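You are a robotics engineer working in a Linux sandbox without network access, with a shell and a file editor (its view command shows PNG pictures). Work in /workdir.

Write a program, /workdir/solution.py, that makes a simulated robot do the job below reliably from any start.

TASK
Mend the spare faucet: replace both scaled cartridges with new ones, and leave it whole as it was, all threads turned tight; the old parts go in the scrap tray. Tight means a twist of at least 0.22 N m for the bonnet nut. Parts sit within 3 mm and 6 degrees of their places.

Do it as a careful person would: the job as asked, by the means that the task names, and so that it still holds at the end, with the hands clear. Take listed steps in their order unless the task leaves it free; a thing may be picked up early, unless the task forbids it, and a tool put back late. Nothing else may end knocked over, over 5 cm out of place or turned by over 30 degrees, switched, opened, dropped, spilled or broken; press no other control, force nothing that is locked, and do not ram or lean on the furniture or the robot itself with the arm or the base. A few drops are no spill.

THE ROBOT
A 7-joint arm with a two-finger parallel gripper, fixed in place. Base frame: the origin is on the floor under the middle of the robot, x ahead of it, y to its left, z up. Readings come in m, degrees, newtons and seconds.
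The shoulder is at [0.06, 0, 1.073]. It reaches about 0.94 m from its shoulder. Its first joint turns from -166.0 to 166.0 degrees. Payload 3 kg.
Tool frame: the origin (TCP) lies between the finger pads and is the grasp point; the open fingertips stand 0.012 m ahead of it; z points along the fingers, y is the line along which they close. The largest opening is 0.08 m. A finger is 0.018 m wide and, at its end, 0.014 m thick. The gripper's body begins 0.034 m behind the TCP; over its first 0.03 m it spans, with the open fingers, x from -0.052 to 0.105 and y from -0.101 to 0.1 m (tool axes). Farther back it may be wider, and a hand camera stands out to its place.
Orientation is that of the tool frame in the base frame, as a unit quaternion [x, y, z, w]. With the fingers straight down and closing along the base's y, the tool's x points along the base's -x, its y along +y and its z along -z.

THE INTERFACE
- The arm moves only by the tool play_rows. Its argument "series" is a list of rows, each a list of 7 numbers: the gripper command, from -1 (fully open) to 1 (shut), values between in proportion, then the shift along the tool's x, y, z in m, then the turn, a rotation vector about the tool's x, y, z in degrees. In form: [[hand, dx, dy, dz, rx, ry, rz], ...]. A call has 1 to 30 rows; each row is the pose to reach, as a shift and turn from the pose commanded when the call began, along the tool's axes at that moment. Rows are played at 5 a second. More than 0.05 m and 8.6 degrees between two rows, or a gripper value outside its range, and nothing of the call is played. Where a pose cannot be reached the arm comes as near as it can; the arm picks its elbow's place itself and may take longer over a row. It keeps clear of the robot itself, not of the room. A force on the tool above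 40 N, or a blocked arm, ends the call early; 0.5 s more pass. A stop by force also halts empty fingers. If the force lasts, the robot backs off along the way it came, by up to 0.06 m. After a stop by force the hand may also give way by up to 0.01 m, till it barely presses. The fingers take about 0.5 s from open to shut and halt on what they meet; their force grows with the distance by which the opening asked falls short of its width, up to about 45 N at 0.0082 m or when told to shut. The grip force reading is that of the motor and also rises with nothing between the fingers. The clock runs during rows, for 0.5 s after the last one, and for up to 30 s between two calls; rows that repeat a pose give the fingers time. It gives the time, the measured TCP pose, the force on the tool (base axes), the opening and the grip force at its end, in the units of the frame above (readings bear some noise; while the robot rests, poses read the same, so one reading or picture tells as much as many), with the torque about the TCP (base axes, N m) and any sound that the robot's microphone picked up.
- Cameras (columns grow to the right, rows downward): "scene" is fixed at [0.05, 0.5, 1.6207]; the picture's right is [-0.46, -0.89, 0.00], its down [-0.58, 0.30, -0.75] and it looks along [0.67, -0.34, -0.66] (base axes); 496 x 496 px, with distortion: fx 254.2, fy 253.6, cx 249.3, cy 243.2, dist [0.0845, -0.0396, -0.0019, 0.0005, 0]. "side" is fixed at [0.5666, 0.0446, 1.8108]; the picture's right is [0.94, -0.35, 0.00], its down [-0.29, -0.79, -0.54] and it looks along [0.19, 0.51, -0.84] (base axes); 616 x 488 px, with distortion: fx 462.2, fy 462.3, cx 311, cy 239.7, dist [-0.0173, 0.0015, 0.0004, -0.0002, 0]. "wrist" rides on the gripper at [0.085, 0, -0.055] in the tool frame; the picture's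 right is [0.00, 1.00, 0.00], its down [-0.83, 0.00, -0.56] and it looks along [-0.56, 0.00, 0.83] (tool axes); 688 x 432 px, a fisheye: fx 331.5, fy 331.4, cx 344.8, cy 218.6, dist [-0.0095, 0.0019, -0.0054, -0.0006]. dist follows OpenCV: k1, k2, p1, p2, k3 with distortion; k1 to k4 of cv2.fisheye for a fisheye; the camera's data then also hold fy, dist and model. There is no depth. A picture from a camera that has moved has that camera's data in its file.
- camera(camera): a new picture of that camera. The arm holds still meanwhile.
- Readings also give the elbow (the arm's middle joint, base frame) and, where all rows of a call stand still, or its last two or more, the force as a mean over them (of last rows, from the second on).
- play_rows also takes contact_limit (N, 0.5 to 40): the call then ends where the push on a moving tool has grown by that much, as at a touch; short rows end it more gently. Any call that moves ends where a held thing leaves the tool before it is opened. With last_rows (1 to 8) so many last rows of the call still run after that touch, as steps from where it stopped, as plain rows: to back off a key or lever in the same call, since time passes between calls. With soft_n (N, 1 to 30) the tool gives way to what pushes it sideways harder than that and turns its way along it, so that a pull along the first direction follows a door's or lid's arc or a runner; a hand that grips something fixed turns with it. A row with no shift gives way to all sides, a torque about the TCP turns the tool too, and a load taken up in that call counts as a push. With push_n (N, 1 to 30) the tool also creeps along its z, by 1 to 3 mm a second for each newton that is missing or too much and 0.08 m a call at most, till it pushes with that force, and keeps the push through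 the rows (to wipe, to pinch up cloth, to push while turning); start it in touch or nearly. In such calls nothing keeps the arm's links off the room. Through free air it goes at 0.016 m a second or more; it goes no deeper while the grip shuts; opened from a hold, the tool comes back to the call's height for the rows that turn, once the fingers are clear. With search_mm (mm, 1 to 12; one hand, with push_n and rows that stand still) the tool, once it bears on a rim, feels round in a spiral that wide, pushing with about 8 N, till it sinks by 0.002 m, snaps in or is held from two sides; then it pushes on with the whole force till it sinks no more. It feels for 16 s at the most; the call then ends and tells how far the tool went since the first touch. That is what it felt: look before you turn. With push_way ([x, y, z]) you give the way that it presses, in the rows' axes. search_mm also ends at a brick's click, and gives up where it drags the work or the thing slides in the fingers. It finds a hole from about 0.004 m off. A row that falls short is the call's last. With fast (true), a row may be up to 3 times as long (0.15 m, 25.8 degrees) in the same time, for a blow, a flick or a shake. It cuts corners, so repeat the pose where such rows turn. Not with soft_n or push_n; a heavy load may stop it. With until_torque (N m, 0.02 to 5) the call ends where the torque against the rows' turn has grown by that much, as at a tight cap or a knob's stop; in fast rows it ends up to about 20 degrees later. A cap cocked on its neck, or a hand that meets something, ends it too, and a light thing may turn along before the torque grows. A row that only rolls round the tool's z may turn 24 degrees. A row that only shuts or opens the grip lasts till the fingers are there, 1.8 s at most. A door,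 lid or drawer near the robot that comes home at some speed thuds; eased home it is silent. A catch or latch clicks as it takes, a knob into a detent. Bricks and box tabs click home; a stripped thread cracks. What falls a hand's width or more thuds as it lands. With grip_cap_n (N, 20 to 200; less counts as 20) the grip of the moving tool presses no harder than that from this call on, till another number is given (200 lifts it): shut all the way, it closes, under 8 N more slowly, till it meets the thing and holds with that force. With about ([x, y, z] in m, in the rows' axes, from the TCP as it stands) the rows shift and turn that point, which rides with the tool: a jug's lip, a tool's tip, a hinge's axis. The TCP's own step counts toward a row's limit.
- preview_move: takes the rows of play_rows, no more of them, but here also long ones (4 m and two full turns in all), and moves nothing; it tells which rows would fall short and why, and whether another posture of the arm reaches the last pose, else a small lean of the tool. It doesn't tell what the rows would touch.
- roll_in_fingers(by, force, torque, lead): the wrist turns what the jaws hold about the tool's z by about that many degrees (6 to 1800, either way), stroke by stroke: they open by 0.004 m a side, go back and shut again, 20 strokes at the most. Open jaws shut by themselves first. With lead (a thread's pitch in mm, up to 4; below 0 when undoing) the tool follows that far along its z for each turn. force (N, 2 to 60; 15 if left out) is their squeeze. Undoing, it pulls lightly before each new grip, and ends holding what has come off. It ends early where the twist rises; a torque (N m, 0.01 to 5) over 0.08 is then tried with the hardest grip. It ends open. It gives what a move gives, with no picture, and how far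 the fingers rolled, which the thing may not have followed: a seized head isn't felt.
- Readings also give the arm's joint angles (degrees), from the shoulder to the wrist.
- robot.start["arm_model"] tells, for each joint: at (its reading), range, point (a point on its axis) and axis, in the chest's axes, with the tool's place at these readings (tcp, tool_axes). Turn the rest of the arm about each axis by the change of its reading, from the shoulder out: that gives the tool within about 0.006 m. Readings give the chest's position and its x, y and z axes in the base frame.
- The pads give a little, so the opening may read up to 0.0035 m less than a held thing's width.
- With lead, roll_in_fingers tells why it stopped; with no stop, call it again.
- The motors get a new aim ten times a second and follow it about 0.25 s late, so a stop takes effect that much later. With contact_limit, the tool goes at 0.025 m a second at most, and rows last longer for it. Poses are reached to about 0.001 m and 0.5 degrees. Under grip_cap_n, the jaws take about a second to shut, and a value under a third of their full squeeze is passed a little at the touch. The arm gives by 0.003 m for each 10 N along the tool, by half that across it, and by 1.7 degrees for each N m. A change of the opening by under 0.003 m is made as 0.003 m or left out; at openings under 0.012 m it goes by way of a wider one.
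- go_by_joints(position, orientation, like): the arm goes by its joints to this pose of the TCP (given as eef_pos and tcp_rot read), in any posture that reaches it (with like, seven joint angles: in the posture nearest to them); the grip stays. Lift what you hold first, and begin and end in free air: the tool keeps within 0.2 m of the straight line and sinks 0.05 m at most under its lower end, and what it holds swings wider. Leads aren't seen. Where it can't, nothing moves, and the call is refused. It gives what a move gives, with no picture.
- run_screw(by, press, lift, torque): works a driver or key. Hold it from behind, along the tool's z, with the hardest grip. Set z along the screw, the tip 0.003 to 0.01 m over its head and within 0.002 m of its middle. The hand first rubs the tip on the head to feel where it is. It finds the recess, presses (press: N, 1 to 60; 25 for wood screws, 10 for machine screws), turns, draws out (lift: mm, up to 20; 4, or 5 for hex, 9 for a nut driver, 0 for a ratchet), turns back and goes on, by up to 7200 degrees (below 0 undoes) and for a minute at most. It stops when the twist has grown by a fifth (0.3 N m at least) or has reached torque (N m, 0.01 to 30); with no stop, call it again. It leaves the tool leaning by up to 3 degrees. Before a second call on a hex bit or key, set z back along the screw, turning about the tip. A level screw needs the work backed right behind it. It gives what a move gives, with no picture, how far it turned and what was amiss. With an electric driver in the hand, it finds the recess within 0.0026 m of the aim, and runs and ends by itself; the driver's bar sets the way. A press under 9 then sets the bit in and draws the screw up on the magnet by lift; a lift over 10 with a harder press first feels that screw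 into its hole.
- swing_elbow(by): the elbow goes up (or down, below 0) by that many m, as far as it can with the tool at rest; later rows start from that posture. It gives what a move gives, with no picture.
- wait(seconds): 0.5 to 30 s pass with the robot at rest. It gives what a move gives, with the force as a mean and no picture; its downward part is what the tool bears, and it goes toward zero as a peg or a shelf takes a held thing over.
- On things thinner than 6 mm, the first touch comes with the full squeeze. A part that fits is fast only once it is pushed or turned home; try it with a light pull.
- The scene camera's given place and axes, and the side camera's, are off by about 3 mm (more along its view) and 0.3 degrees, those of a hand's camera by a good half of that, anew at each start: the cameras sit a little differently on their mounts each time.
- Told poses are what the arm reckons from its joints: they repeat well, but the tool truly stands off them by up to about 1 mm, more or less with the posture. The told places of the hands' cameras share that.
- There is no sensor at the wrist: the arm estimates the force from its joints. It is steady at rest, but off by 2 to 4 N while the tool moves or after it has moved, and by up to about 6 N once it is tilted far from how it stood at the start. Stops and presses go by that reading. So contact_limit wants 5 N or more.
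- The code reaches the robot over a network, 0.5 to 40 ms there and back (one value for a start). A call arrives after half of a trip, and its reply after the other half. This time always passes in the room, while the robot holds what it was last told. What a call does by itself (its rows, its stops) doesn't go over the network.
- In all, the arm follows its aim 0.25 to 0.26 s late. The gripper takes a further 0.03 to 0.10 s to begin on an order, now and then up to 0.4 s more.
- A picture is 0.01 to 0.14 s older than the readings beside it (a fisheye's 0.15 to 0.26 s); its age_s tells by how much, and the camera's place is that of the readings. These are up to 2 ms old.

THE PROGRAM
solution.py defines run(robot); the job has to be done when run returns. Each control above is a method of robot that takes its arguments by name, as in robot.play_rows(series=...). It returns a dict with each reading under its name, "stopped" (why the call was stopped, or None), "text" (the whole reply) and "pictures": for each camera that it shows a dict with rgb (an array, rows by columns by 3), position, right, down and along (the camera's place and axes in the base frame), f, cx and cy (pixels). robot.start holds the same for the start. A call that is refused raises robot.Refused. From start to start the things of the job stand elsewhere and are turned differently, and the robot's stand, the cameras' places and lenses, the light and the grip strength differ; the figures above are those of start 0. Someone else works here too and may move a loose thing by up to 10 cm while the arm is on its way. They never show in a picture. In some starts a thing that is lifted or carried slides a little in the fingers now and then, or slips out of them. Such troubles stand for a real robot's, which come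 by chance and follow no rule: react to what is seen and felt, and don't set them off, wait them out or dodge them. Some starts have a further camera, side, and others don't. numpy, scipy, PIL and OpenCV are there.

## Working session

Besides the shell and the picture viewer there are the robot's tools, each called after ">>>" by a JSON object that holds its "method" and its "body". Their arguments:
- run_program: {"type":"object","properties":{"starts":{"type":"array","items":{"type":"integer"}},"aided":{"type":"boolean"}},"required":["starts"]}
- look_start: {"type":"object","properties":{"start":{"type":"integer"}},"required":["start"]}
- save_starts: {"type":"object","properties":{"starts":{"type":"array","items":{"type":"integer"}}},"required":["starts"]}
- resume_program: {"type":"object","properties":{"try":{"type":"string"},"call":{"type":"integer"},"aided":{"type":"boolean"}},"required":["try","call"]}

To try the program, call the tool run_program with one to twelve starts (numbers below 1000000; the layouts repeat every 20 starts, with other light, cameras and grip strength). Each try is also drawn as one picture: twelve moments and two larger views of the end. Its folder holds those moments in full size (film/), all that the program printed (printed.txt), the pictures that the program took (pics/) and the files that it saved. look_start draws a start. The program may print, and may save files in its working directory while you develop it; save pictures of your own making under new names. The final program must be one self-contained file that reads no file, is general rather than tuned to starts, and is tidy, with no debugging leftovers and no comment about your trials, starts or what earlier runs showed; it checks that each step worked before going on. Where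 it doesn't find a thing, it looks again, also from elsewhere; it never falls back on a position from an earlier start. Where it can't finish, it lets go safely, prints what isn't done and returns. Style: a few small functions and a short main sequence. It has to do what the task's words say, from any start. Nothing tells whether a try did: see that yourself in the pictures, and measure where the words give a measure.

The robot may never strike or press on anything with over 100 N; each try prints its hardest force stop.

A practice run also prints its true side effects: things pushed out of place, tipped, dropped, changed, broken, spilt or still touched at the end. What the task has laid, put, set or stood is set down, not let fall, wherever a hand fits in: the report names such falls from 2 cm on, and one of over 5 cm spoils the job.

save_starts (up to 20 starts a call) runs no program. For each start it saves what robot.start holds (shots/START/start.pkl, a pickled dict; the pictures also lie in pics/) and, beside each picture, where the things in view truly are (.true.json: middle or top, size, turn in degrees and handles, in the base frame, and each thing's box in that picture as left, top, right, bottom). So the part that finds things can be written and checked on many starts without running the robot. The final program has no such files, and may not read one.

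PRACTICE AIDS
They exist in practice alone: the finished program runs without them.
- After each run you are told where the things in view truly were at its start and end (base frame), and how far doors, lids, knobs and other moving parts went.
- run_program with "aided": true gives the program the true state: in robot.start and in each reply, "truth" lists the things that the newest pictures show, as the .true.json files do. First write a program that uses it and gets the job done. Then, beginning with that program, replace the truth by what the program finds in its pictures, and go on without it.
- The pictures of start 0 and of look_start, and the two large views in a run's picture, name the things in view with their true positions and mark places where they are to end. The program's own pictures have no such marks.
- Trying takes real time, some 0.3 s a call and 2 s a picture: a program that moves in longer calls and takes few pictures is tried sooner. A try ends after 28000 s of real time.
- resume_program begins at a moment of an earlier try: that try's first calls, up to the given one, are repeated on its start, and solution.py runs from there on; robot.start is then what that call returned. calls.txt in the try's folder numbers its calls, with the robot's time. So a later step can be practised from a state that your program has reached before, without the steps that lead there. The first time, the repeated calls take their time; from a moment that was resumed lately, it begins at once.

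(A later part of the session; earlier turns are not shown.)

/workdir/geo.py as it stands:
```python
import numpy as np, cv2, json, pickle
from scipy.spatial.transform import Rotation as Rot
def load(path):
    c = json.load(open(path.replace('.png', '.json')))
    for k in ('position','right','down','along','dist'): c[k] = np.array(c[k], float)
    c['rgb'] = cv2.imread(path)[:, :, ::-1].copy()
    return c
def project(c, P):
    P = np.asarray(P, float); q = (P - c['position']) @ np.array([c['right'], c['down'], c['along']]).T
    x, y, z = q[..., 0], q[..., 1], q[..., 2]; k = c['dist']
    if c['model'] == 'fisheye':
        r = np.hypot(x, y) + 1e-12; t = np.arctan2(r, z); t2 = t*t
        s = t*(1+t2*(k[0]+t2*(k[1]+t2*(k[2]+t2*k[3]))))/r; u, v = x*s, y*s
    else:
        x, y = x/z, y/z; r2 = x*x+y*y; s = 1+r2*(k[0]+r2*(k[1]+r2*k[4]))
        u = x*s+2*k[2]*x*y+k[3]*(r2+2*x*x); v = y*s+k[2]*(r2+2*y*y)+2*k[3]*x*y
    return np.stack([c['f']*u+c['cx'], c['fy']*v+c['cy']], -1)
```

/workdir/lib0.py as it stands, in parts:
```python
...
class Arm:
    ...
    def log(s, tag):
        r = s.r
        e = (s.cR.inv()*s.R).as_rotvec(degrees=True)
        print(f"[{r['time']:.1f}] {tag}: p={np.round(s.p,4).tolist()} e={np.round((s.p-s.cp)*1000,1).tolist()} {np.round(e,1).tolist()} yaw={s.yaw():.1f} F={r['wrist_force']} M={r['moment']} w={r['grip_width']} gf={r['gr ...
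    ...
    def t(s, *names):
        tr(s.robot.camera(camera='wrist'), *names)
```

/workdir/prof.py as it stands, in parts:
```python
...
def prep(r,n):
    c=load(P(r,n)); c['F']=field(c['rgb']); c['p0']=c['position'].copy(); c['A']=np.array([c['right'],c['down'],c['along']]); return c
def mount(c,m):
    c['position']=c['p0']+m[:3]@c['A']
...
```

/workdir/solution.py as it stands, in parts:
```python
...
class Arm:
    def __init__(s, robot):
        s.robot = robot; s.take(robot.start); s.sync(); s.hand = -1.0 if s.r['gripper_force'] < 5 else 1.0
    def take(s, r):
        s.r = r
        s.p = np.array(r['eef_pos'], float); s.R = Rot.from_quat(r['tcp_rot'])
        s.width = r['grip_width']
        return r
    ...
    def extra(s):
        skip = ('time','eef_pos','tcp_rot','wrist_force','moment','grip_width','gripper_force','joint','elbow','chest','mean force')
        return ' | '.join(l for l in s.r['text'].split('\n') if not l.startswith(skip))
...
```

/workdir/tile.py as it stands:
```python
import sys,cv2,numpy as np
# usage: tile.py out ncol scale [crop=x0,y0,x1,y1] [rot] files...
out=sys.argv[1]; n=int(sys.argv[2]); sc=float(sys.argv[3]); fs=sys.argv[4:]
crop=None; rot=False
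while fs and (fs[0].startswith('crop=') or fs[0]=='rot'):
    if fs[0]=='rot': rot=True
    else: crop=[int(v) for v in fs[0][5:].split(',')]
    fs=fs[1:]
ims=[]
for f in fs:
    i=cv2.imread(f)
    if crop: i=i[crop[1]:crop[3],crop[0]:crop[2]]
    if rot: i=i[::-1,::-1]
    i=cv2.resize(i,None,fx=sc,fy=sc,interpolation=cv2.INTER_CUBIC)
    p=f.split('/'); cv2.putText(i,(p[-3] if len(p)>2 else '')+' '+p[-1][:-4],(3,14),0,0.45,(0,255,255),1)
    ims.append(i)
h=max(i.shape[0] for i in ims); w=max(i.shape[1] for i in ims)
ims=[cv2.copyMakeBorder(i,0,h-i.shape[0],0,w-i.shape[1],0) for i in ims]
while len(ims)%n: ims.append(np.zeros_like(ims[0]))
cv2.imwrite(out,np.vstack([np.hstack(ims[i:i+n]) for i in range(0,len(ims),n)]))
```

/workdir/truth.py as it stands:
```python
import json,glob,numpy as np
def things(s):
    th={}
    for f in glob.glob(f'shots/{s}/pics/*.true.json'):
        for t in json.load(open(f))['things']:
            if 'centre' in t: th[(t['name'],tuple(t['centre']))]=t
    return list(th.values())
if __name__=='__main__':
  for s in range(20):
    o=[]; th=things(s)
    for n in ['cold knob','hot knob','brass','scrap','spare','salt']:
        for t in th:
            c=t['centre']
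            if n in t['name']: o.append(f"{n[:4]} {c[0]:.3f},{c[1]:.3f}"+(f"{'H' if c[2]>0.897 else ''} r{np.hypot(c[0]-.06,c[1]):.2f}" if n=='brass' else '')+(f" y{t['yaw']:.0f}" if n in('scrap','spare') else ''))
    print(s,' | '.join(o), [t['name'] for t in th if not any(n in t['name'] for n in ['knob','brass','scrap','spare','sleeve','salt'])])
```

View /workdir/v/a.png

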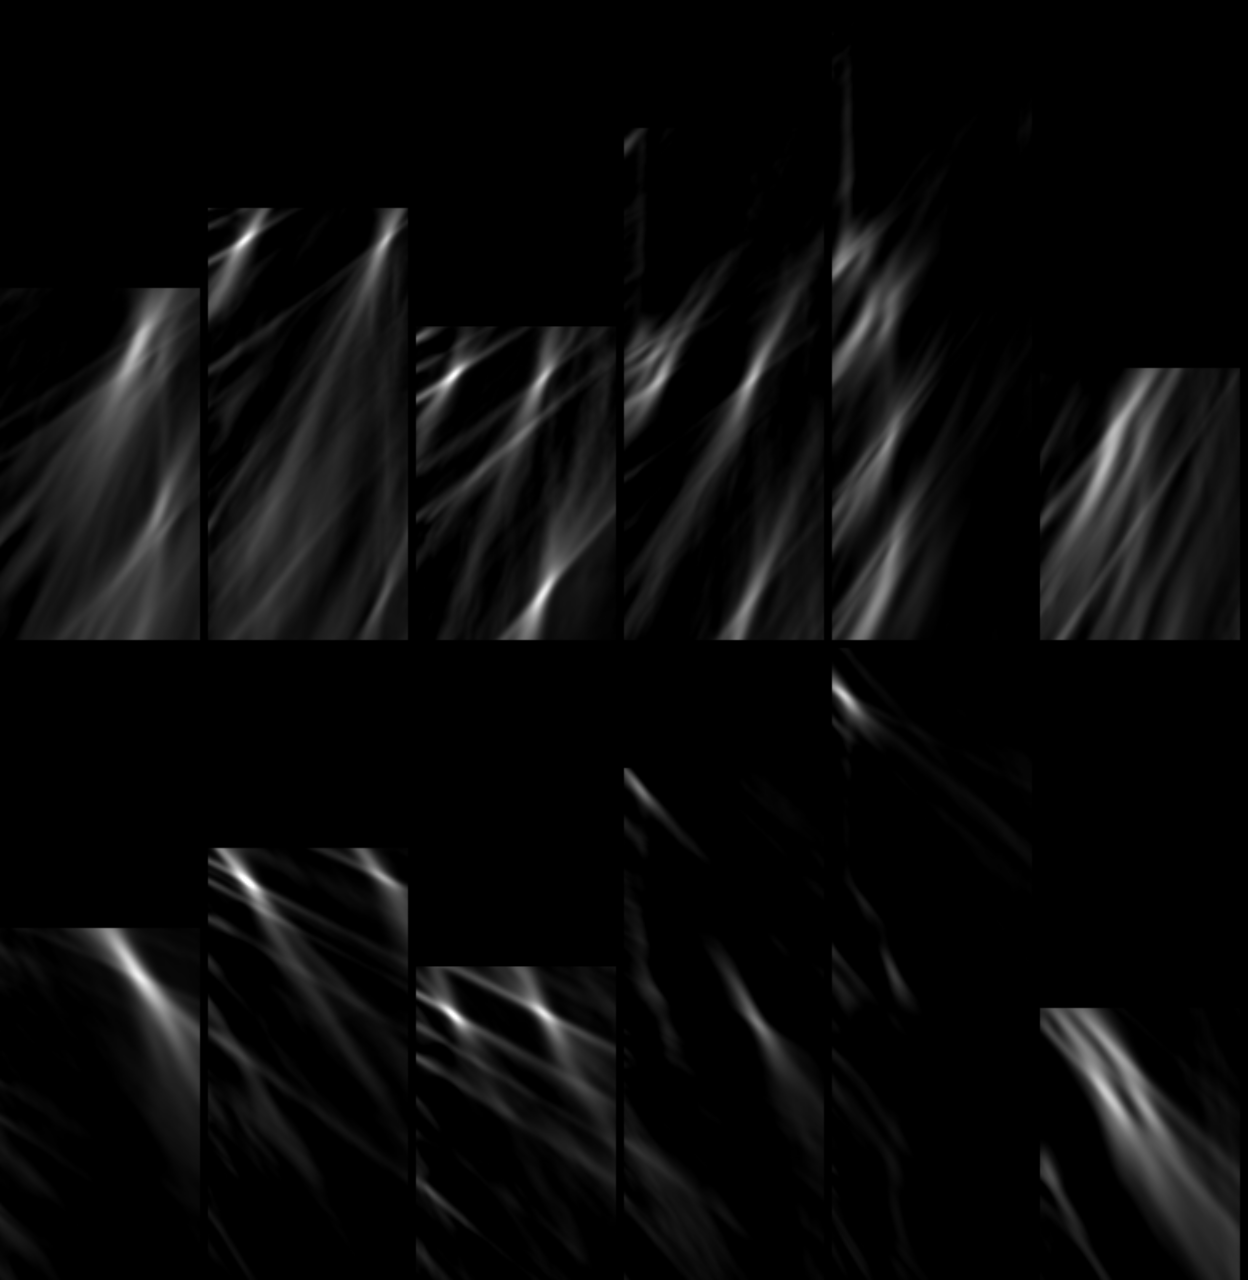

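```bash
cd /workdir; cat > col.py <<'E'
import numpy as np,cv2
from geo import *
from truth import things
ims=[]
for s in range(20):
    c=load(f'shots/{s}/pics/000_wrist.png'); th=things(s)
    g=lambda n:[t for t in th if n in t['name']]
    def col(p):
        u,v=project(c,p); u,v=int(round(u)),int(round(v))
        if not(1<u<686 and 1<v<430): return None
        return np.median(c['rgb'][v-1:v+2,u-1:u+2].reshape(-1,3),0)
    cold=np.array(g('cold knob')[0]['centre']); hot=np.array(g('hot knob')[0]['centre'])
    pts={'blue':cold+[0,0,.016],'red':hot+[0,0,.016],'counter':np.r_[cold[:2]+[-.1,-.03],.86],'wood':np.r_[cold[:2]+[-.045,-.038],.89]}
    if g('scrap'): pts['tray']=np.array(g('scrap')[0]['centre'])-[0,0,.008]
    pts['brass']=np.array(g('brass')[0]['centre'])-[0,0,.018]
    med=np.median(c['rgb'][40:300,100:590].reshape(-1,3),0)
    o=f'{s:2d} '
    for k,p in pts.items():
        x=col(p)
        if x is not None: o+=f'{k} {x.astype(int).tolist()} ({np.log(x[0]/x[1]):.2f},{np.log((x[2]+1)/x[1]):.2f}) '
    print(o,'med',np.round(np.log(med[[0,2]]/med[1]),2))
E
python3 col.py; python3 tile.py v/a.png 4 0.7 $(for i in $(seq 0 19); do echo shots/$i/pics/000_wrist.png; done)
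```

```text
 0 blue [49, 79, 117] (-0.48,0.40) red [173, 47, 34] (1.30,-0.29) counter [190, 165, 135] (0.14,-0.19) wood [164, 121, 75] (0.30,-0.47) tray [186, 90, 35] (0.73,-0.92) brass [116, 79, 38] (0.38,-0.71)  med [ 0.23 -0.33]
 1 blue [51, 79, 120] (-0.44,0.43) red [165, 46, 34] (1.28,-0.27) counter [189, 167, 141] (0.12,-0.16) wood [164, 123, 77] (0.29,-0.46) tray [187, 91, 33] (0.72,-0.98) brass [124, 84, 31] (0.39,-0.97)  med [ 0.19 -0.26]
 2 blue [50, 77, 117] (-0.43,0.43) red [159, 45, 33] (1.26,-0.28) counter [183, 161, 138] (0.13,-0.15) wood [153, 115, 74] (0.29,-0.43) tray [168, 83, 33] (0.71,-0.89) brass [115, 79, 31] (0.38,-0.90)  med [ 0.24 -0.23]
 3 blue [38, 60, 89] (-0.46,0.41) red [124, 32, 22] (1.35,-0.33) counter [153, 134, 110] (0.13,-0.19) wood [128, 94, 59] (0.31,-0.45) tray [144, 68, 26] (0.75,-0.92) brass [99, 68, 31] (0.38,-0.75)  med [ 0.26 -0.27]
 4 blue [63, 89, 131] (-0.35,0.39) red [194, 55, 40] (1.26,-0.29) counter [218, 185, 156] (0.16,-0.16) wood [183, 130, 81] (0.34,-0.46) brass [126, 84, 35] (0.41,-0.85)  med [ 0.2  -0.23]
 5 blue [49, 69, 103] (-0.34,0.41) red [146, 41, 30] (1.27,-0.28) counter [157, 135, 113] (0.15,-0.17) wood [130, 91, 59] (0.36,-0.42) tray [121, 54, 19] (0.81,-0.99) brass [114, 76, 29] (0.41,-0.93)  med [ 0.24 -0.26]
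 6 blue [71, 86, 113] (-0.19,0.28) red [171, 62, 50] (1.01,-0.20) counter [194, 170, 140] (0.13,-0.19) wood [159, 118, 76] (0.30,-0.43) brass [70, 45, 15] (0.44,-1.03)  med [ 0.19 -0.26]
 7 blue [58, 88, 137] (-0.42,0.45) red [184, 57, 44] (1.17,-0.24) counter [201, 179, 157] (0.12,-0.12) wood [173, 128, 83] (0.30,-0.42) tray [202, 97, 35] (0.73,-0.99) brass [122, 86, 44] (0.35,-0.65)  med [ 0.23 -0.31]
 8 blue [59, 92, 137] (-0.44,0.41) red [188, 54, 41] (1.25,-0.25) counter [140, 119, 98] (0.16,-0.18) wood [161, 127, 86] (0.24,-0.38) tray [169, 81, 28] (0.74,-1.03) brass [158, 109, 39] (0.37,-1.00)  med [ 0.12 -0.19]
 9 blue [51, 81, 133] (-0.46,0.50) red [171, 46, 37] (1.31,-0.19) counter [193, 171, 151] (0.12,-0.12) wood [169, 128, 86] (0.28,-0.39) tray [192, 95, 38] (0.70,-0.89) brass [118, 80, 30] (0.39,-0.95)  med [ 0.3  -0.17]
10 blue [57, 68, 89] (-0.18,0.28) red [132, 66, 55] (0.69,-0.16) counter [161, 139, 110] (0.15,-0.22) wood [138, 100, 61] (0.32,-0.48) brass [18, 12, 6] (0.41,-0.54)  med [ 0.23 -0.32]
11 blue [49, 74, 112] (-0.41,0.42) red [161, 41, 29] (1.37,-0.31) counter [194, 166, 138] (0.16,-0.18) wood [167, 119, 76] (0.34,-0.44) tray [185, 87, 33] (0.75,-0.94) brass [133, 89, 35] (0.40,-0.91)  med [ 0.23 -0.26]
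12 blue [63, 95, 143] (-0.41,0.42) red [203, 55, 40] (1.31,-0.29) counter [187, 163, 135] (0.14,-0.18) wood [136, 99, 62] (0.32,-0.45) tray [124, 57, 19] (0.78,-1.05) brass [138, 93, 36] (0.39,-0.92)  med [ 0.14 -0.22]
13 blue [52, 78, 116] (-0.41,0.41) red [163, 49, 37] (1.20,-0.25) counter [178, 157, 133] (0.13,-0.16) wood [174, 138, 100] (0.23,-0.31) tray [163, 79, 32] (0.72,-0.87) brass [81, 56, 25] (0.37,-0.77)  med [ 0.18 -0.33]
14 blue [53, 86, 139] (-0.48,0.49) red [183, 183, 182] (0.00,0.00) counter [192, 178, 160] (0.08,-0.10) wood [163, 126, 94] (0.26,-0.28) tray [188, 95, 35] (0.68,-0.97) brass [147, 108, 47] (0.31,-0.81)  med [ 0.12 -0.22]
15 blue [40, 57, 84] (-0.35,0.40) red [124, 33, 22] (1.32,-0.36) counter [152, 128, 105] (0.17,-0.19) wood [121, 85, 52] (0.35,-0.47) tray [130, 58, 21] (0.81,-0.97) brass [102, 68, 26] (0.41,-0.92)  med [ 0.32 -0.24]
16 blue [59, 76, 97] (-0.25,0.25) red [153, 76, 57] (0.70,-0.27) counter [184, 161, 130] (0.13,-0.21) wood [153, 117, 72] (0.27,-0.47) brass [116, 79, 30] (0.38,-0.94)  med [ 0.21 -0.27]
17 blue [49, 86, 135] (-0.56,0.46) red [174, 178, 170] (-0.02,-0.04) counter [192, 183, 156] (0.05,-0.15) wood [170, 138, 86] (0.21,-0.46) tray [189, 99, 32] (0.65,-1.10) brass [130, 96, 34] (0.30,-1.01)  med [ 0.07 -0.26]
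18 blue [41, 65, 98] (-0.46,0.42) red [150, 37, 27] (1.40,-0.28) counter [105, 88, 71] (0.18,-0.20) wood [110, 81, 49] (0.31,-0.48) brass [115, 79, 30] (0.38,-0.94)  med [ 0.14 -0.23]
19 blue [53, 81, 117] (-0.42,0.38) red [180, 50, 35] (1.28,-0.33) counter [194, 166, 133] (0.16,-0.21) wood [168, 121, 74] (0.33,-0.48) tray [190, 90, 31] (0.75,-1.03) brass [111, 74, 25] (0.41,-1.05)  med [ 0.23 -0.41]
```

View /workdir/v/a.png

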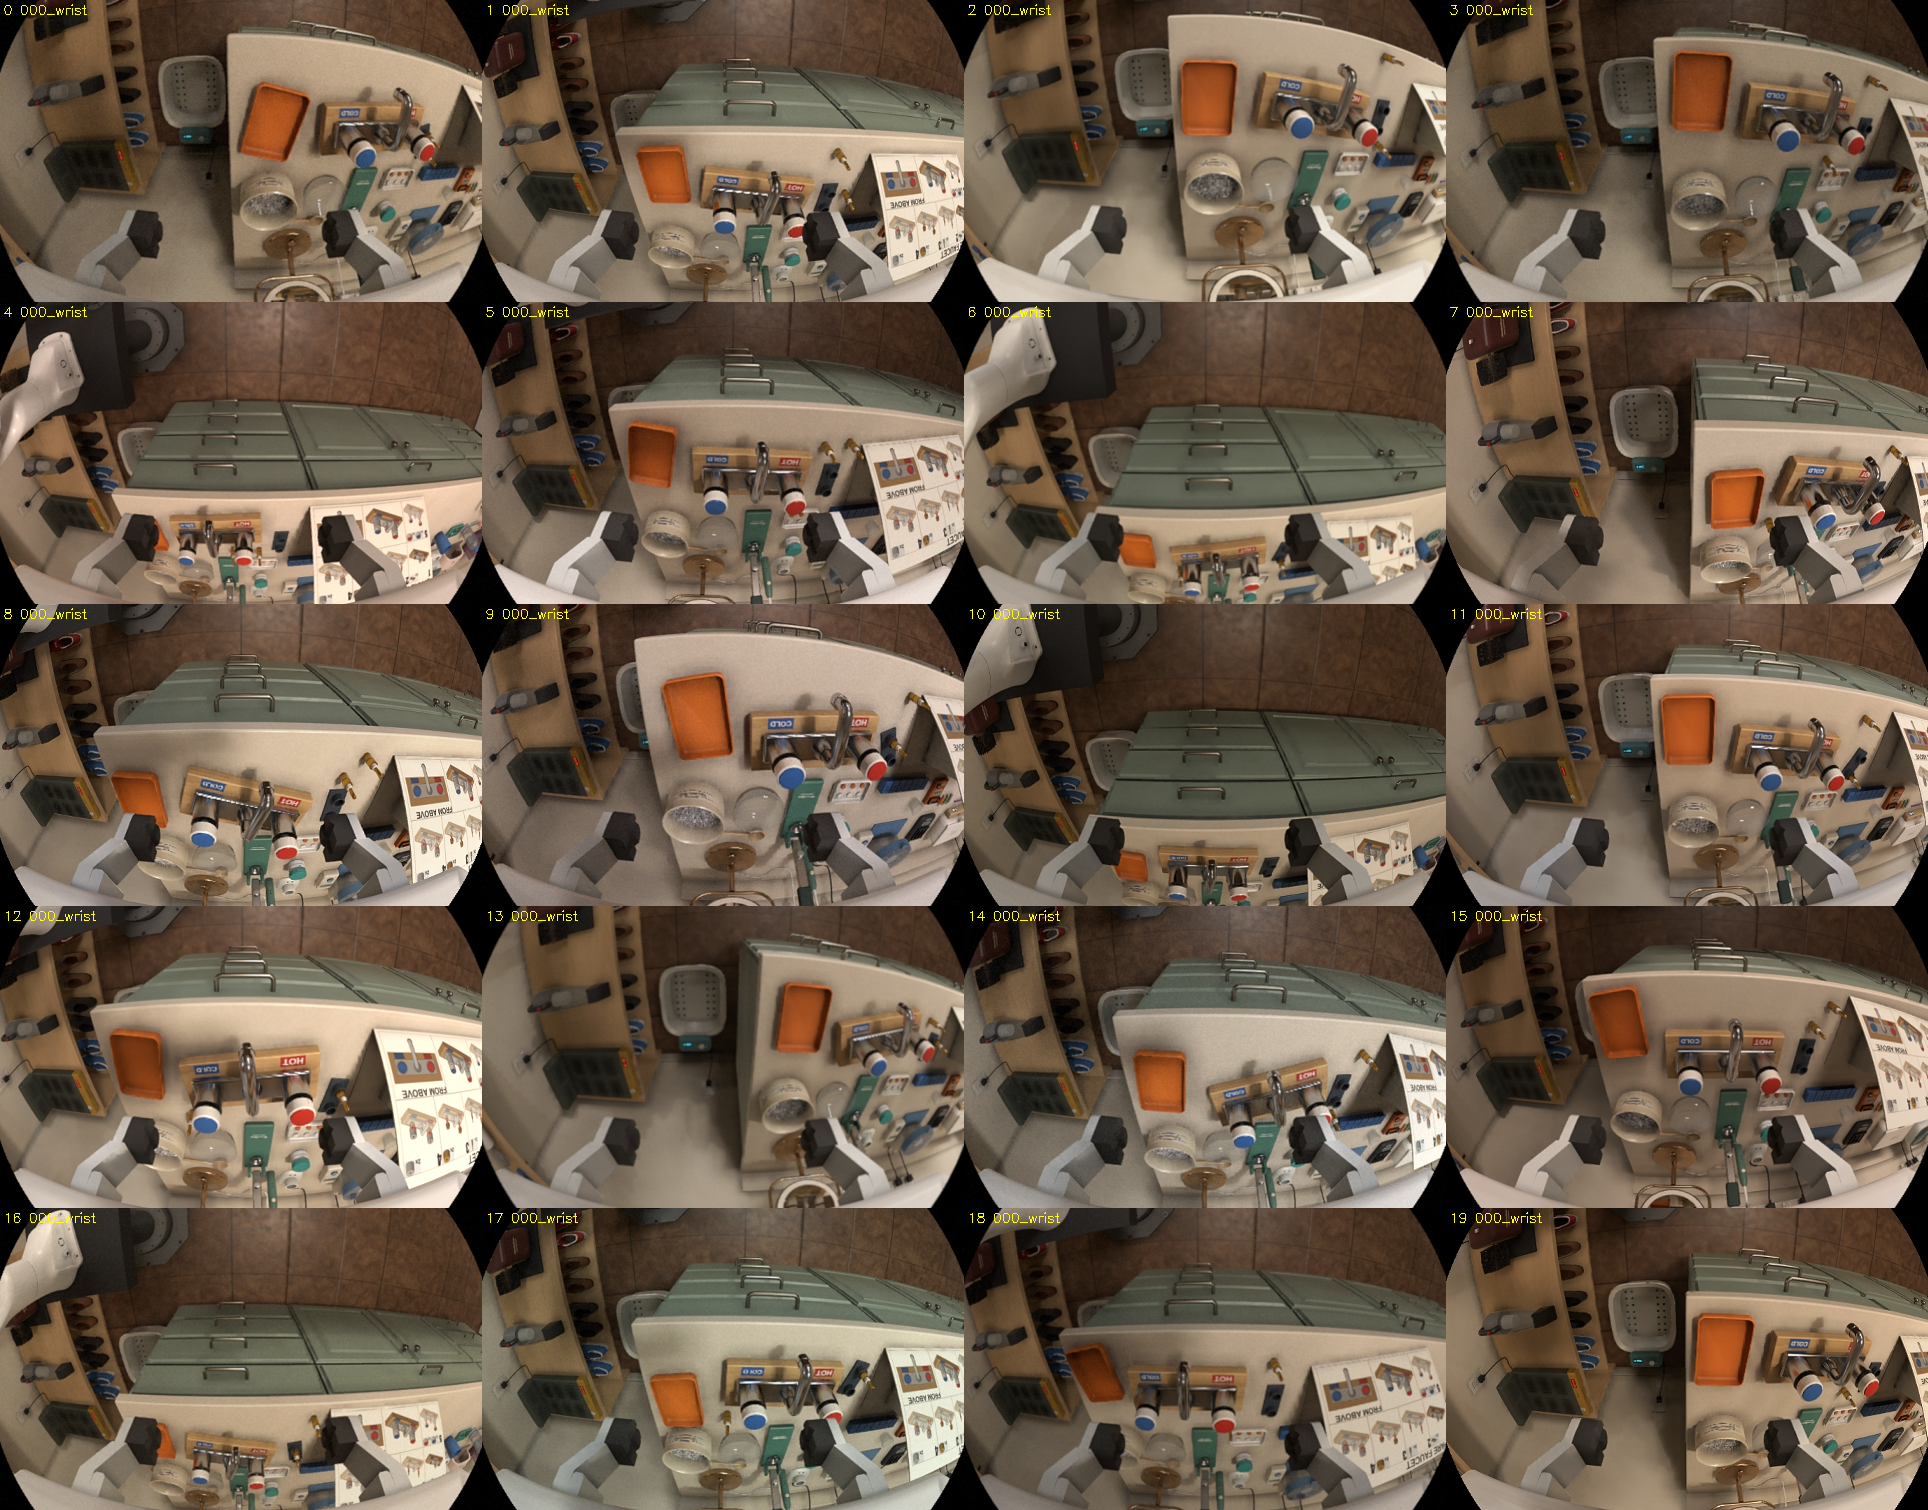

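```bash
mkdir -p /workdir/src; cd /workdir/src; cat > a_head.py <<'E'
"""Replace both cartridges of the spare faucet, one side after the other."""
from dataclasses import dataclass, replace
from functools import cached_property

import cv2
import numpy as np
from scipy.optimize import least_squares
from scipy.spatial.transform import Rotation

UP = np.array([0.0, 0.0, 1.0])
MM = 0.001

# Colours as (log red/green, log blue/green) with the spread allowed on each.
RED, BLUE = (1.25, -0.28, 0.55, 0.3), (-0.45, 0.42, 0.35, 0.28)
BRASS, GREEN = (0.36, -1.0, 0.2, 0.5), (-0.1, -0.28, 0.14, 0.2)
ORANGE = (0.68, -0.95, 0.25, 0.5)


class Trouble(Exception):
    """A step did not work out."""


def unit(v):
    return v / (np.linalg.norm(v, axis=-1, keepdims=True) + 1e-12)


def grid(*axes):
    return np.stack(np.meshgrid(*axes, indexing="ij"), -1).reshape(-1, len(axes))


def span(half, step):
    n = int(np.ceil(half / step - 1e-6))
    return np.arange(-n, n + 1) * step


# ---------------------------------------------------------------- the parts

@dataclass(frozen=True)
class Shape:
    """A turned part. Lengths are in mm, heights from its foot."""
    name: str
    drums: tuple        # (radius, low, high) of each cylinder
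    holes: tuple        # (radius, height, facing up or down)
    tint: tuple
    tinted: tuple       # (radius, height) of rings that lie in the tinted stuff
    grip: float         # where the fingers take it
    width: float        # how wide it is there
    seat: float         # its foot above the counter when it is fitted

    @property
    def length(self):
        return max(high for _, _, high in self.drums) * MM

    @property
    def radius(self):
        return max(r for r, _, _ in self.drums) * MM

    @cached_property
    def edges(self):
        """Radius, height, angle, facing and kind (0 rim, 1 hole, 2 flank) of edge points."""
        def ring(r, z, face, kind):
            return [(r * MM, z * MM, a, face, kind) for a in np.linspace(-np.pi, np.pi, int(8 + 1.3 * r), False)]
        points = [p for r, z, face in self.holes for p in ring(r, z, face, 1)]
        for r, low, high in self.drums:
            points += ring(r, low, -1, 0) + ring(r, high, 1, 0)
            points += [(r * MM, z * MM, side, 0, 2) for z in np.arange(low + 2, high, 4.0) for side in (-1, 1)]
        return np.array(points, np.float32).T


CARTRIDGE = ((9, 0, 33.5), (5.8, 33.5, 43), (4, 43, 68))
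KNOB = Shape("knob", ((21.9, 10, 28), (19.3, 30.5, 31.8)), (), None, ((11, 32),), 21, 44, 91)
SLEEVE = Shape("sleeve", ((24, 0, 44),), ((6.6, 44, 1), (21, 0, -1)), None, (), 36, 48, 46)
NUT = Shape("bonnet nut", ((17.8, 0, 27),), ((6.6, 27, 1), (14, 0, -1)), BRASS, ((13, 26), (13, 12)), 25, 35, 58)
OLD = Shape("scaled cartridge", CARTRIDGE, (), GREEN, ((4, 10), (4, 24), (1, 56)), 56, 8, 46)
NEW = replace(OLD, name="new cartridge", tint=BRASS)
BOSS = Shape("valve body", ((13.7, 8, 21.5),), ((11.2, 21.5, 1),), BRASS, ((12.4, 21),), 0, 0, 46)
KNOBS = replace(KNOB, name="cold knob", tint=BLUE), replace(KNOB, name="hot knob", tint=RED)
KNOB_SPACING = 0.150
E
cat > b_vision.py <<'E'


# ------------------------------------------------------------------- seeing

class View:
    """A picture with its lens, corrected by the camera's mounting error."""

    def __init__(self, picture, mount=np.zeros(6)):
        self.picture = picture
        self.rgb = np.asarray(picture["rgb"], np.float32)
        self.fisheye = picture.get("model") == "fisheye"
        self.dist = np.array(picture.get("dist", np.zeros(5)), float)
        self.focal = np.array([picture["f"], picture.get("fy", picture["f"])])
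        self.centre = np.array([picture["cx"], picture["cy"]])
        self.remount(mount)

    def remount(self, mount):
        axes = np.array([self.picture[k] for k in ("right", "down", "along")], float)
        self.eye = self.picture["position"] + mount[:3] @ axes
        self.axes = Rotation.from_rotvec(mount[3:]).as_matrix() @ axes

    def project(self, points):
        q = (points - self.eye.astype(points.dtype)) @ self.axes.T.astype(points.dtype)
        x, y, z, k = q[..., 0], q[..., 1], q[..., 2], self.dist.tolist()
        r = np.hypot(x, y) + 1e-9
        t = np.minimum(np.arctan2(r, z), 1.5 if self.fisheye else 1.0)
        t = t if self.fisheye else np.tan(t)
        t2 = t * t
        bend = k[0] + t2 * (k[1] + t2 * (k[2] + t2 * k[3] if self.fisheye else k[4]))
        s = t * (1 + t2 * bend) / r
        return np.stack([x * s, y * s], -1) * self.focal.astype(s.dtype) + self.centre.astype(s.dtype)

    def rays(self, pixels):
        lens = np.array([[self.focal[0], 0, self.centre[0]], [0, self.focal[1], self.centre[1]], [0, 0, 1]])
        undo = cv2.fisheye.undistortPoints if self.fisheye else cv2.undistortPoints
        flat = undo(np.array(pixels, float).reshape(-1, 1, 2), lens, self.dist)[:, 0]
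        return np.c_[flat, np.ones(len(flat))] @ self.axes

    def read(self, image, pixels):
        return cv2.remap(image, pixels.astype(np.float32), None, cv2.INTER_LINEAR)

    @cached_property
    def chroma(self):
        logs = np.log(cv2.GaussianBlur(self.rgb, (0, 0), 0.8) + 2)
        return np.dstack([logs[..., 0] - logs[..., 1], logs[..., 2] - logs[..., 1]])

    @cached_property
    def sharp(self):
        """Edges as doubled directions, about 1 long on any clear edge."""
        image = cv2.GaussianBlur(np.sqrt(self.rgb / 255 + 0.02), (0, 0), 0.9)
        gx, gy = cv2.Sobel(image, -1, 1, 0) / 8, cv2.Sobel(image, -1, 0, 1) / 8
        xx, yy, xy = (gx * gx).sum(2), (gy * gy).sum(2), (gx * gy).sum(2)
        scale = 2 * cv2.GaussianBlur(xx + yy, (0, 0), 3) + 0.012 ** 2
        return np.dstack([xx - yy, 2 * xy]) / scale[..., None]

    @cached_property
    def soft(self):
        return 2 * cv2.GaussianBlur(self.sharp, (0, 0), 2.0)


def has_tint(chroma, tint):
    return np.hypot(*np.moveaxis((chroma - tint[:2]) / tint[2:], -1, 0)) < 1


def facing(view, feet, axes):
    """For each pose: two cross axes, the first toward the camera, and the camera's place in them."""
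    to_eye = view.eye.astype(feet.dtype) - feet
    above = (to_eye * axes).sum(-1, keepdims=True)
    out = to_eye - above * axes
    return unit(out), np.cross(axes, unit(out)), np.linalg.norm(out, axis=-1, keepdims=True), above


def outline(shape, view, feet, axes):
    """Pixels, directions and visibility of a shape's edge points at many poses."""
    r, z, angle, face, kind = shape.edges
    near, side, away, above = facing(view, feet, axes)
    angle = np.where(kind == 2, angle * np.arccos(np.minimum(r / away, 1)), angle)
    cos, sin = np.cos(angle)[..., None], np.sin(angle)[..., None]
    near, side, axes = near[:, None], side[:, None], axes[:, None]
    points = feet[:, None] + z[:, None] * axes + r[:, None] * (cos * near + sin * side)
    along = np.where((kind == 2)[:, None], axes, cos * side - sin * near)
    pixels = view.project(points)
    seen = (face * (above - z) > 0) | ((kind != 1) & (away * cos[..., 0] > 0.99 * r))
    return pixels, unit(view.project(points + 0.0005 * along) - pixels), seen


def edge_match(shape, view, feet, axes, soft=False):
    """How well the picture's edges follow the shape at each pose: about 0 for none, 1 for all."""
    pixels, way, seen = outline(shape, view, feet, axes)
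    edge = view.read(view.soft if soft else view.sharp, pixels)
    agree = edge[..., 0] * (way[..., 1] ** 2 - way[..., 0] ** 2) - 2 * edge[..., 1] * way[..., 0] * way[..., 1]
    return (agree * seen).sum(1) / seen.sum(1)


def tint_match(shape, view, feet, axes):
    """The share of the shape that shows its colour, at each pose."""
    near, side, _, _ = facing(view, feet, axes)
    points = [feet + MM * (z * axes + r * (np.cos(a) * near + np.sin(a) * side))
              for r, z in shape.tinted for a in np.arange(8) * np.pi / 4]
    return has_tint(view.read(view.chroma, view.project(np.stack(points, 1))), shape.tint).mean(1)


def blobs(view, tint):
    """Rays through the patches of one colour."""
    mask = has_tint(view.chroma, tint) & (view.rgb.max(2) > 35)
    _, _, stats, middles = cv2.connectedComponentsWithStats(mask.astype(np.uint8))
    middles = middles[1:][stats[1:, cv2.CC_STAT_AREA] > 12]
    return view.rays(middles) if len(middles) else []


def find_knobs(views):
    """The feet of the cold and the hot knob: a blue and a red cap, level and rightly spaced."""
    pairs = []
    for view in views:
        for blue in blobs(view, BLUE):
            for red in blobs(view, RED):
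                rays = np.array([blue / -blue[2], red / -red[2]])
                feet = view.eye + rays * KNOB_SPACING / np.linalg.norm(rays[0] - rays[1]) - KNOB.length * UP
                if max(blue[2], red[2]) < 0 and all(slack(foot, 0) > -0.1 and foot[2] > 0.7 for foot in feet):
                    pairs.append(feet)
    if not pairs:
        return None, 0
    shifts = grid(span(0.009, 0.003), span(0.009, 0.003), [0.0])
    scores = np.zeros((len(views), 2, len(pairs)))
    for v, view in enumerate(views):
        for k, knob in enumerate(KNOBS):
            feet = (np.array(pairs)[:, k, None] + shifts).reshape(-1, 3)
            axes = np.tile(UP, (len(feet), 1))
            match = tint_match(knob, view, feet, axes) * edge_match(knob, view, feet, axes, soft=True)
            scores[v, k] = match.reshape(len(pairs), -1).max(1)
    total = scores.sum(0).min(0)
    return pairs[total.argmax()], total.max()
E
cat > /workdir/t1.py <<'E'
import pickle,time,sys
exec(open('src/a_head.py').read()+open('src/b_vision.py').read())
from truth import things
def slack(p,l): return 0.8-np.hypot(p[0]-.06,p[1])
for s in range(20):
    st=pickle.load(open(f'shots/{s}/start.pkl','rb')); th=things(s)
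    T=np.array([[t for t in th if n in t['name']][0]['centre'] for n in ('cold knob','hot knob')])-[0,0,.017]
    o=''
    for cams in (['wrist','scene','side'],['wrist','scene'],['scene'],['wrist']):
        t0=time.time(); f,sc=find_knobs([View(st['pictures'][c]) for c in cams])
        o+=f"| {None if f is None else np.round((f-T).mean(0)*1000).astype(int).tolist()} {sc:.2f} "
    print(s,o,round(time.time()-t0,2))
E
cd /workdir; python3 t1.py
```

```text
0 | [0, -1, -3] 2.11 | [0, -1, -3] 1.41 | [-1, 3, -4] 0.55 | [0, -1, -3] 0.75  0.38
1 | [5, 3, -4] 1.69 | [5, 3, -4] 1.05 | [5, 3, -4] 0.54 | [2, -3, -5] 0.50  0.9
2 | [-2, -2, -5] 2.41 | [-2, -2, -5] 1.57 | [2, 3, -4] 0.75 | [-2, -2, -5] 0.83  0.27
3 | [-6, -2, 0] 2.38 | [-6, -2, 0] 1.51 | [-1, 5, -3] 0.65 | [-6, -2, 0] 0.86  0.45
4 | [4, -4, -6] 1.87 | [4, -4, -6] 1.38 | [4, 1, 3] 0.65 | [4, -4, -6] 0.72  0.36
5 | [5, -1, -4] 2.07 | [4, -1, -3] 1.44 | [4, -1, -3] 0.57 | [-2, -3, -2] 0.76  0.51
6 | [6, -6, -8] 1.87 | [6, -6, -8] 1.21 | [6, -6, -8] 0.58 | [0, -4, -3] 0.60  0.4
7 | [-10, -5, 4] 1.97 | [6, -5, -3] 1.45 | [6, -5, -3] 0.65 | [-10, -5, 4] 0.72  0.99
8 | [0, -2, -5] 2.46 | [0, -2, -5] 1.85 | [-2, 3, 5] 0.95 | [0, -2, -5] 0.85  0.74
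9 | [-2, -2, -3] 2.26 | [-2, -2, -3] 1.73 | [0, 3, 2] 0.81 | [-2, -2, -3] 0.86  0.94
10 | [4, -5, -3] 2.24 | [0, -1, -5] 1.43 | [-1, -2, -8] 0.86 | [0, -1, -5] 0.59  0.59
11 | [1, -1, -1] 2.34 | [1, -1, -1] 1.59 | [3, 5, 0] 0.74 | [1, -1, -1] 0.84  0.5
12 | [1, -1, -4] 1.17 | [1, -1, -4] 1.03 | [61, 183, -50] 0.01 | [1, -1, -4] 0.87  1.3
13 | [7, -6, -6] 1.95 | [-1, -1, 0] 1.31 | [-1, -1, 0] 0.49 | [0, -7, 3] 0.68  0.33
14 | [4, 5, -3] 1.25 | [4, 5, -3] 0.58 | [4, 5, -3] 0.56 | [-287, -276, 55] 0.09  0.54
15 | [0, -2, -4] 2.22 | [0, -2, -4] 1.40 | [6, -3, -2] 0.53 | [0, -2, -4] 0.78  0.91
16 | [0, 5, -6] 1.85 | [0, -1, -6] 1.29 | [3, 3, 1] 0.58 | [0, -1, -6] 0.68  0.74
17 | [-14, -4, 5] 0.89 | [-14, -4, 5] 0.40 | [-137, -891, 588] 0.01 | [-14, -4, 5] 0.15  1.37
18 | [3, -2, -2] 1.73 | [3, -2, -2] 0.91 | [87, 207, -70] 0.10 | [3, -2, -2] 0.83  0.65
19 | [0, -4, -3] 2.36 | [0, -4, -3] 1.54 | [-3, 2, -3] 0.74 | [0, -4, -3] 0.79  0.45
```

```bash
cd /workdir/src; cat > c_arm.py <<'E'


# ------------------------------------------------------------------ the arm

SHOULDER = np.array([0.06, 0.0, 1.073])
STRETCH = 0.7194        # from the shoulder to the wrist with the arm straight
FINGERTIP = 0.012


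def hand_axes(yaw, lean=0.0):
    """The tool's axes as columns. A positive lean raises the camera's side."""
    yaw, lean = np.broadcast_arrays(np.radians(yaw), np.radians(lean))
    ahead = np.stack([np.cos(yaw), np.sin(yaw), 0 * yaw], -1)
    cos, sin = np.cos(lean)[..., None], np.sin(lean)[..., None]
    return np.stack([sin * UP - cos * ahead, np.cross(UP, ahead), -cos * UP - sin * ahead], -1)


def bearing(at):
    return np.degrees(np.arctan2(at[..., 1], at[..., 0] - SHOULDER[0]))


def wrist(at, axes):
    fingers = axes[..., 2]
    flange = at - 0.207 * fingers
    back = SHOULDER - flange
    return flange + 0.088 * unit(back - (back * fingers).sum(-1, keepdims=True) * fingers)


def slack(at, yaw, lean=0.0):
    """How much farther the arm could stretch at this pose."""
    return STRETCH - np.linalg.norm(wrist(at, hand_axes(yaw, lean)) - SHOULDER, axis=-1)


def within_reach(at, yaw, lean=0.0):
    while slack(at, yaw, lean) < 0.01:
        at = at + 0.005 * unit((SHOULDER - at) * [1, 1, 0])
    return at


class Arm:
    """Moves of the hand, given as a place, a yaw and a lean, from its measured pose."""

    def __init__(self, robot):
        self.robot = robot
        self.order = -1.0
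        self.mount = np.zeros(6)
        self.note(robot.start)

    def note(self, reply):
        self.reply = reply
        self.at = np.array(reply["eef_pos"], float)
        self.axes = Rotation.from_quat(reply["tcp_rot"]).as_matrix()
        self.width = reply["grip_width"]
        self.lean = np.degrees(np.arctan2(self.axes[2, 0], -self.axes[2, 2]))
        lowest = bearing(self.at) - 135
        self.yaw = lowest + (np.degrees(np.arctan2(-self.axes[0, 1], self.axes[1, 1])) - lowest) % 360

    def play(self, poses, **options):
        """Play (place, axes) poses as rows; tells whether the call was stopped."""
        rows = [[self.order, *(at - self.at) @ self.axes,
                 *Rotation.from_matrix(self.axes.T @ axes).as_rotvec(degrees=True)] for at, axes in poses]
        self.note(self.robot.play_rows(series=np.array(rows).tolist(), **options))
        if "left the tool" in self.reply["text"]:
            raise Trouble("the part slipped out of the fingers")
        return bool(self.reply["stopped"])

    def go(self, at, yaw=None, lean=None, step=0.03, turn=7.5, **options):
        """A straight move; tells whether it ended early at a touch."""
        start = np.r_[self.at, self.yaw, self.lean]
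        end = np.r_[at, self.yaw if yaw is None else yaw, self.lean if lean is None else lean]
        count = np.ceil(max(np.linalg.norm((end - start)[:3]) / step, np.linalg.norm((end - start)[3:]) / turn, 1))
        poses = [(p[:3], hand_axes(*p[3:])) for p in np.linspace(start, end, int(count) + 1)[1:]]
        poses.append(poses[-1])
        return any(self.play(poses[i:i + 22], **options) for i in range(0, len(poses), 22))

    def move(self, at, yaw=None, lean=None, **options):
        """A move through free air, which has to arrive."""
        if self.go(at, yaw, lean, **options) or np.linalg.norm(self.at - at) > 0.006:
            raise Trouble("the hand was held up on its way")

    def settle(self, at, yaw, lean):
        for _ in range(3):
            if np.linalg.norm(self.at - at) > 0.0004 or max(abs(self.yaw - yaw), abs(self.lean - lean)) > 0.4:
                self.move(at, yaw, lean, contact_limit=12)

    def grip(self, width):
        self.order = float(np.clip(1 - width / 0.04, -1, 1))
        self.play([(self.at, self.axes)])

    def look(self, camera="wrist"):
        picture = self.robot.camera(camera=camera)["pictures"][camera]
        return View(picture, self.mount) if camera == "wrist" else View(picture)
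E
cat > dbg.py <<'E'


# ---- development harness
import pickle, time as _time, traceback
class Spy:
    def __init__(s, robot):
        s._r = robot; s.start = robot.start; s.Refused = robot.Refused; s.shots = []; s.tag = ''; s.truth = robot.start.get('truth', []); s.n = 0; s.last = robot.start
    def camera(s, camera):
        r = s._r.camera(camera=camera); s.n += 1; s.truth = r.get('truth', [])
        s.shots.append(dict(camera=camera, tag=s.tag, call=s.n, truth=s.truth, at=r['eef_pos'], rot=r['tcp_rot'], width=r['grip_width'], time=r['time']))
        return r
    def play_rows(s, **kw):
        r = s._r.play_rows(**kw); s.n += 1; s.last = r
        skip = ('time','eef_pos','tcp_rot','wrist_force','moment','grip_width','gripper_force','joint','elbow','chest','mean force')
        extra = ' | '.join(l for l in r['text'].split('\n') if not l.startswith(skip))
        extra = extra.replace("; the commanded pose now lies on the row's line, as far along as the tool got", '').replace('the force on the tool changed by as much as was asked', 'TOUCH')
        ax = Rotation.from_quat(r['tcp_rot']).as_matrix()
        s.log.write(f"{s.n} [{r['time']:.1f}] {s.tag} n={len(kw['series'])} { {k: v for k, v in kw.items() if k != 'series'} or ''} p={r['eef_pos']} yaw={np.degrees(np.arctan2(-ax[0,1], ax[1,1])):.1f} lean={np.degrees(np.arctan2(ax[2,0], -ax[2,2])):.1f} F={r['wrist_force']} Mz={r['moment'][2]} w={r['grip_width']} gf={r['gripper_force']} q4={r['joint angles'][3]} q7={r['joint angles'][6]} {extra}\n")
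        return r
    def __getattr__(s, k):
        return getattr(s._r, k)
SPY = None
def say(*a):
    line = f"#{SPY.n} [{SPY.last['time']:.0f}] " + ' '.join(str(np.round(x, 4).tolist()) if isinstance(x, (np.ndarray, float, np.floating)) else str(x) for x in a)
    print(line); SPY.log.write('   ' + line + '\n')
def true(name):
    return [t for t in SPY.truth if name in t['name'] and 'centre' in t]
_run = run
def run(robot):
    global SPY
    SPY = Spy(robot); SPY.log = open('log.txt', 'w'); t0 = _time.process_time()
    try: _run(SPY)
    except Exception: traceback.print_exc(file=__import__('sys').stdout)
    SPY.log.close(); pickle.dump(SPY.shots, open('shots.pkl', 'wb')); print('cpu', round(_time.process_time() - t0))
E
cat > x_survey.py <<'E'

VANTAGES = ((0.0, -0.17, 0.24, 0), (-0.19, -0.08, 0.13, 0), (-0.16, -0.02, 0.12, 90), (-0.03, -0.02, 0.10, 180),
            (0.02, -0.03, 0.13, 215), (0.05, -0.05, 0.12, 90), (0.02, 0.0, 0.11, 0), (0.10, -0.13, 0.16, 20), (0.0, -0.10, 0.26, 70))
def run(robot):
    arm = Arm(robot)
    feet, score = find_knobs([View(p) for p in robot.start['pictures'].values()])
    say(feet, score)
    mid = feet.mean(0) + KNOB.length * UP; along = unit(feet[1] - feet[0]); back = np.cross(along, UP)
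    base = np.degrees(np.arctan2(back[1], back[0]))
    for a, b, h, yaw in VANTAGES:
        arm.move(within_reach(mid + a * along + b * back + h * UP, base + yaw), base + yaw, 0)
        arm.look()
    arm.look('scene')
    arm.grip(0)
    k = np.array(true('cold knob')[0]['centre'])
    arm.move(k + 0.08 * UP, 90, 0); arm.look(); arm.go(k + 0.01 * UP, contact_limit=5); say('touch', arm.at); arm.move(k + 0.1 * UP)
E
cd ..; cat src/a_head.py src/b_vision.py src/c_arm.py src/x_survey.py src/dbg.py > solution.py
```

```text
(no output)
```

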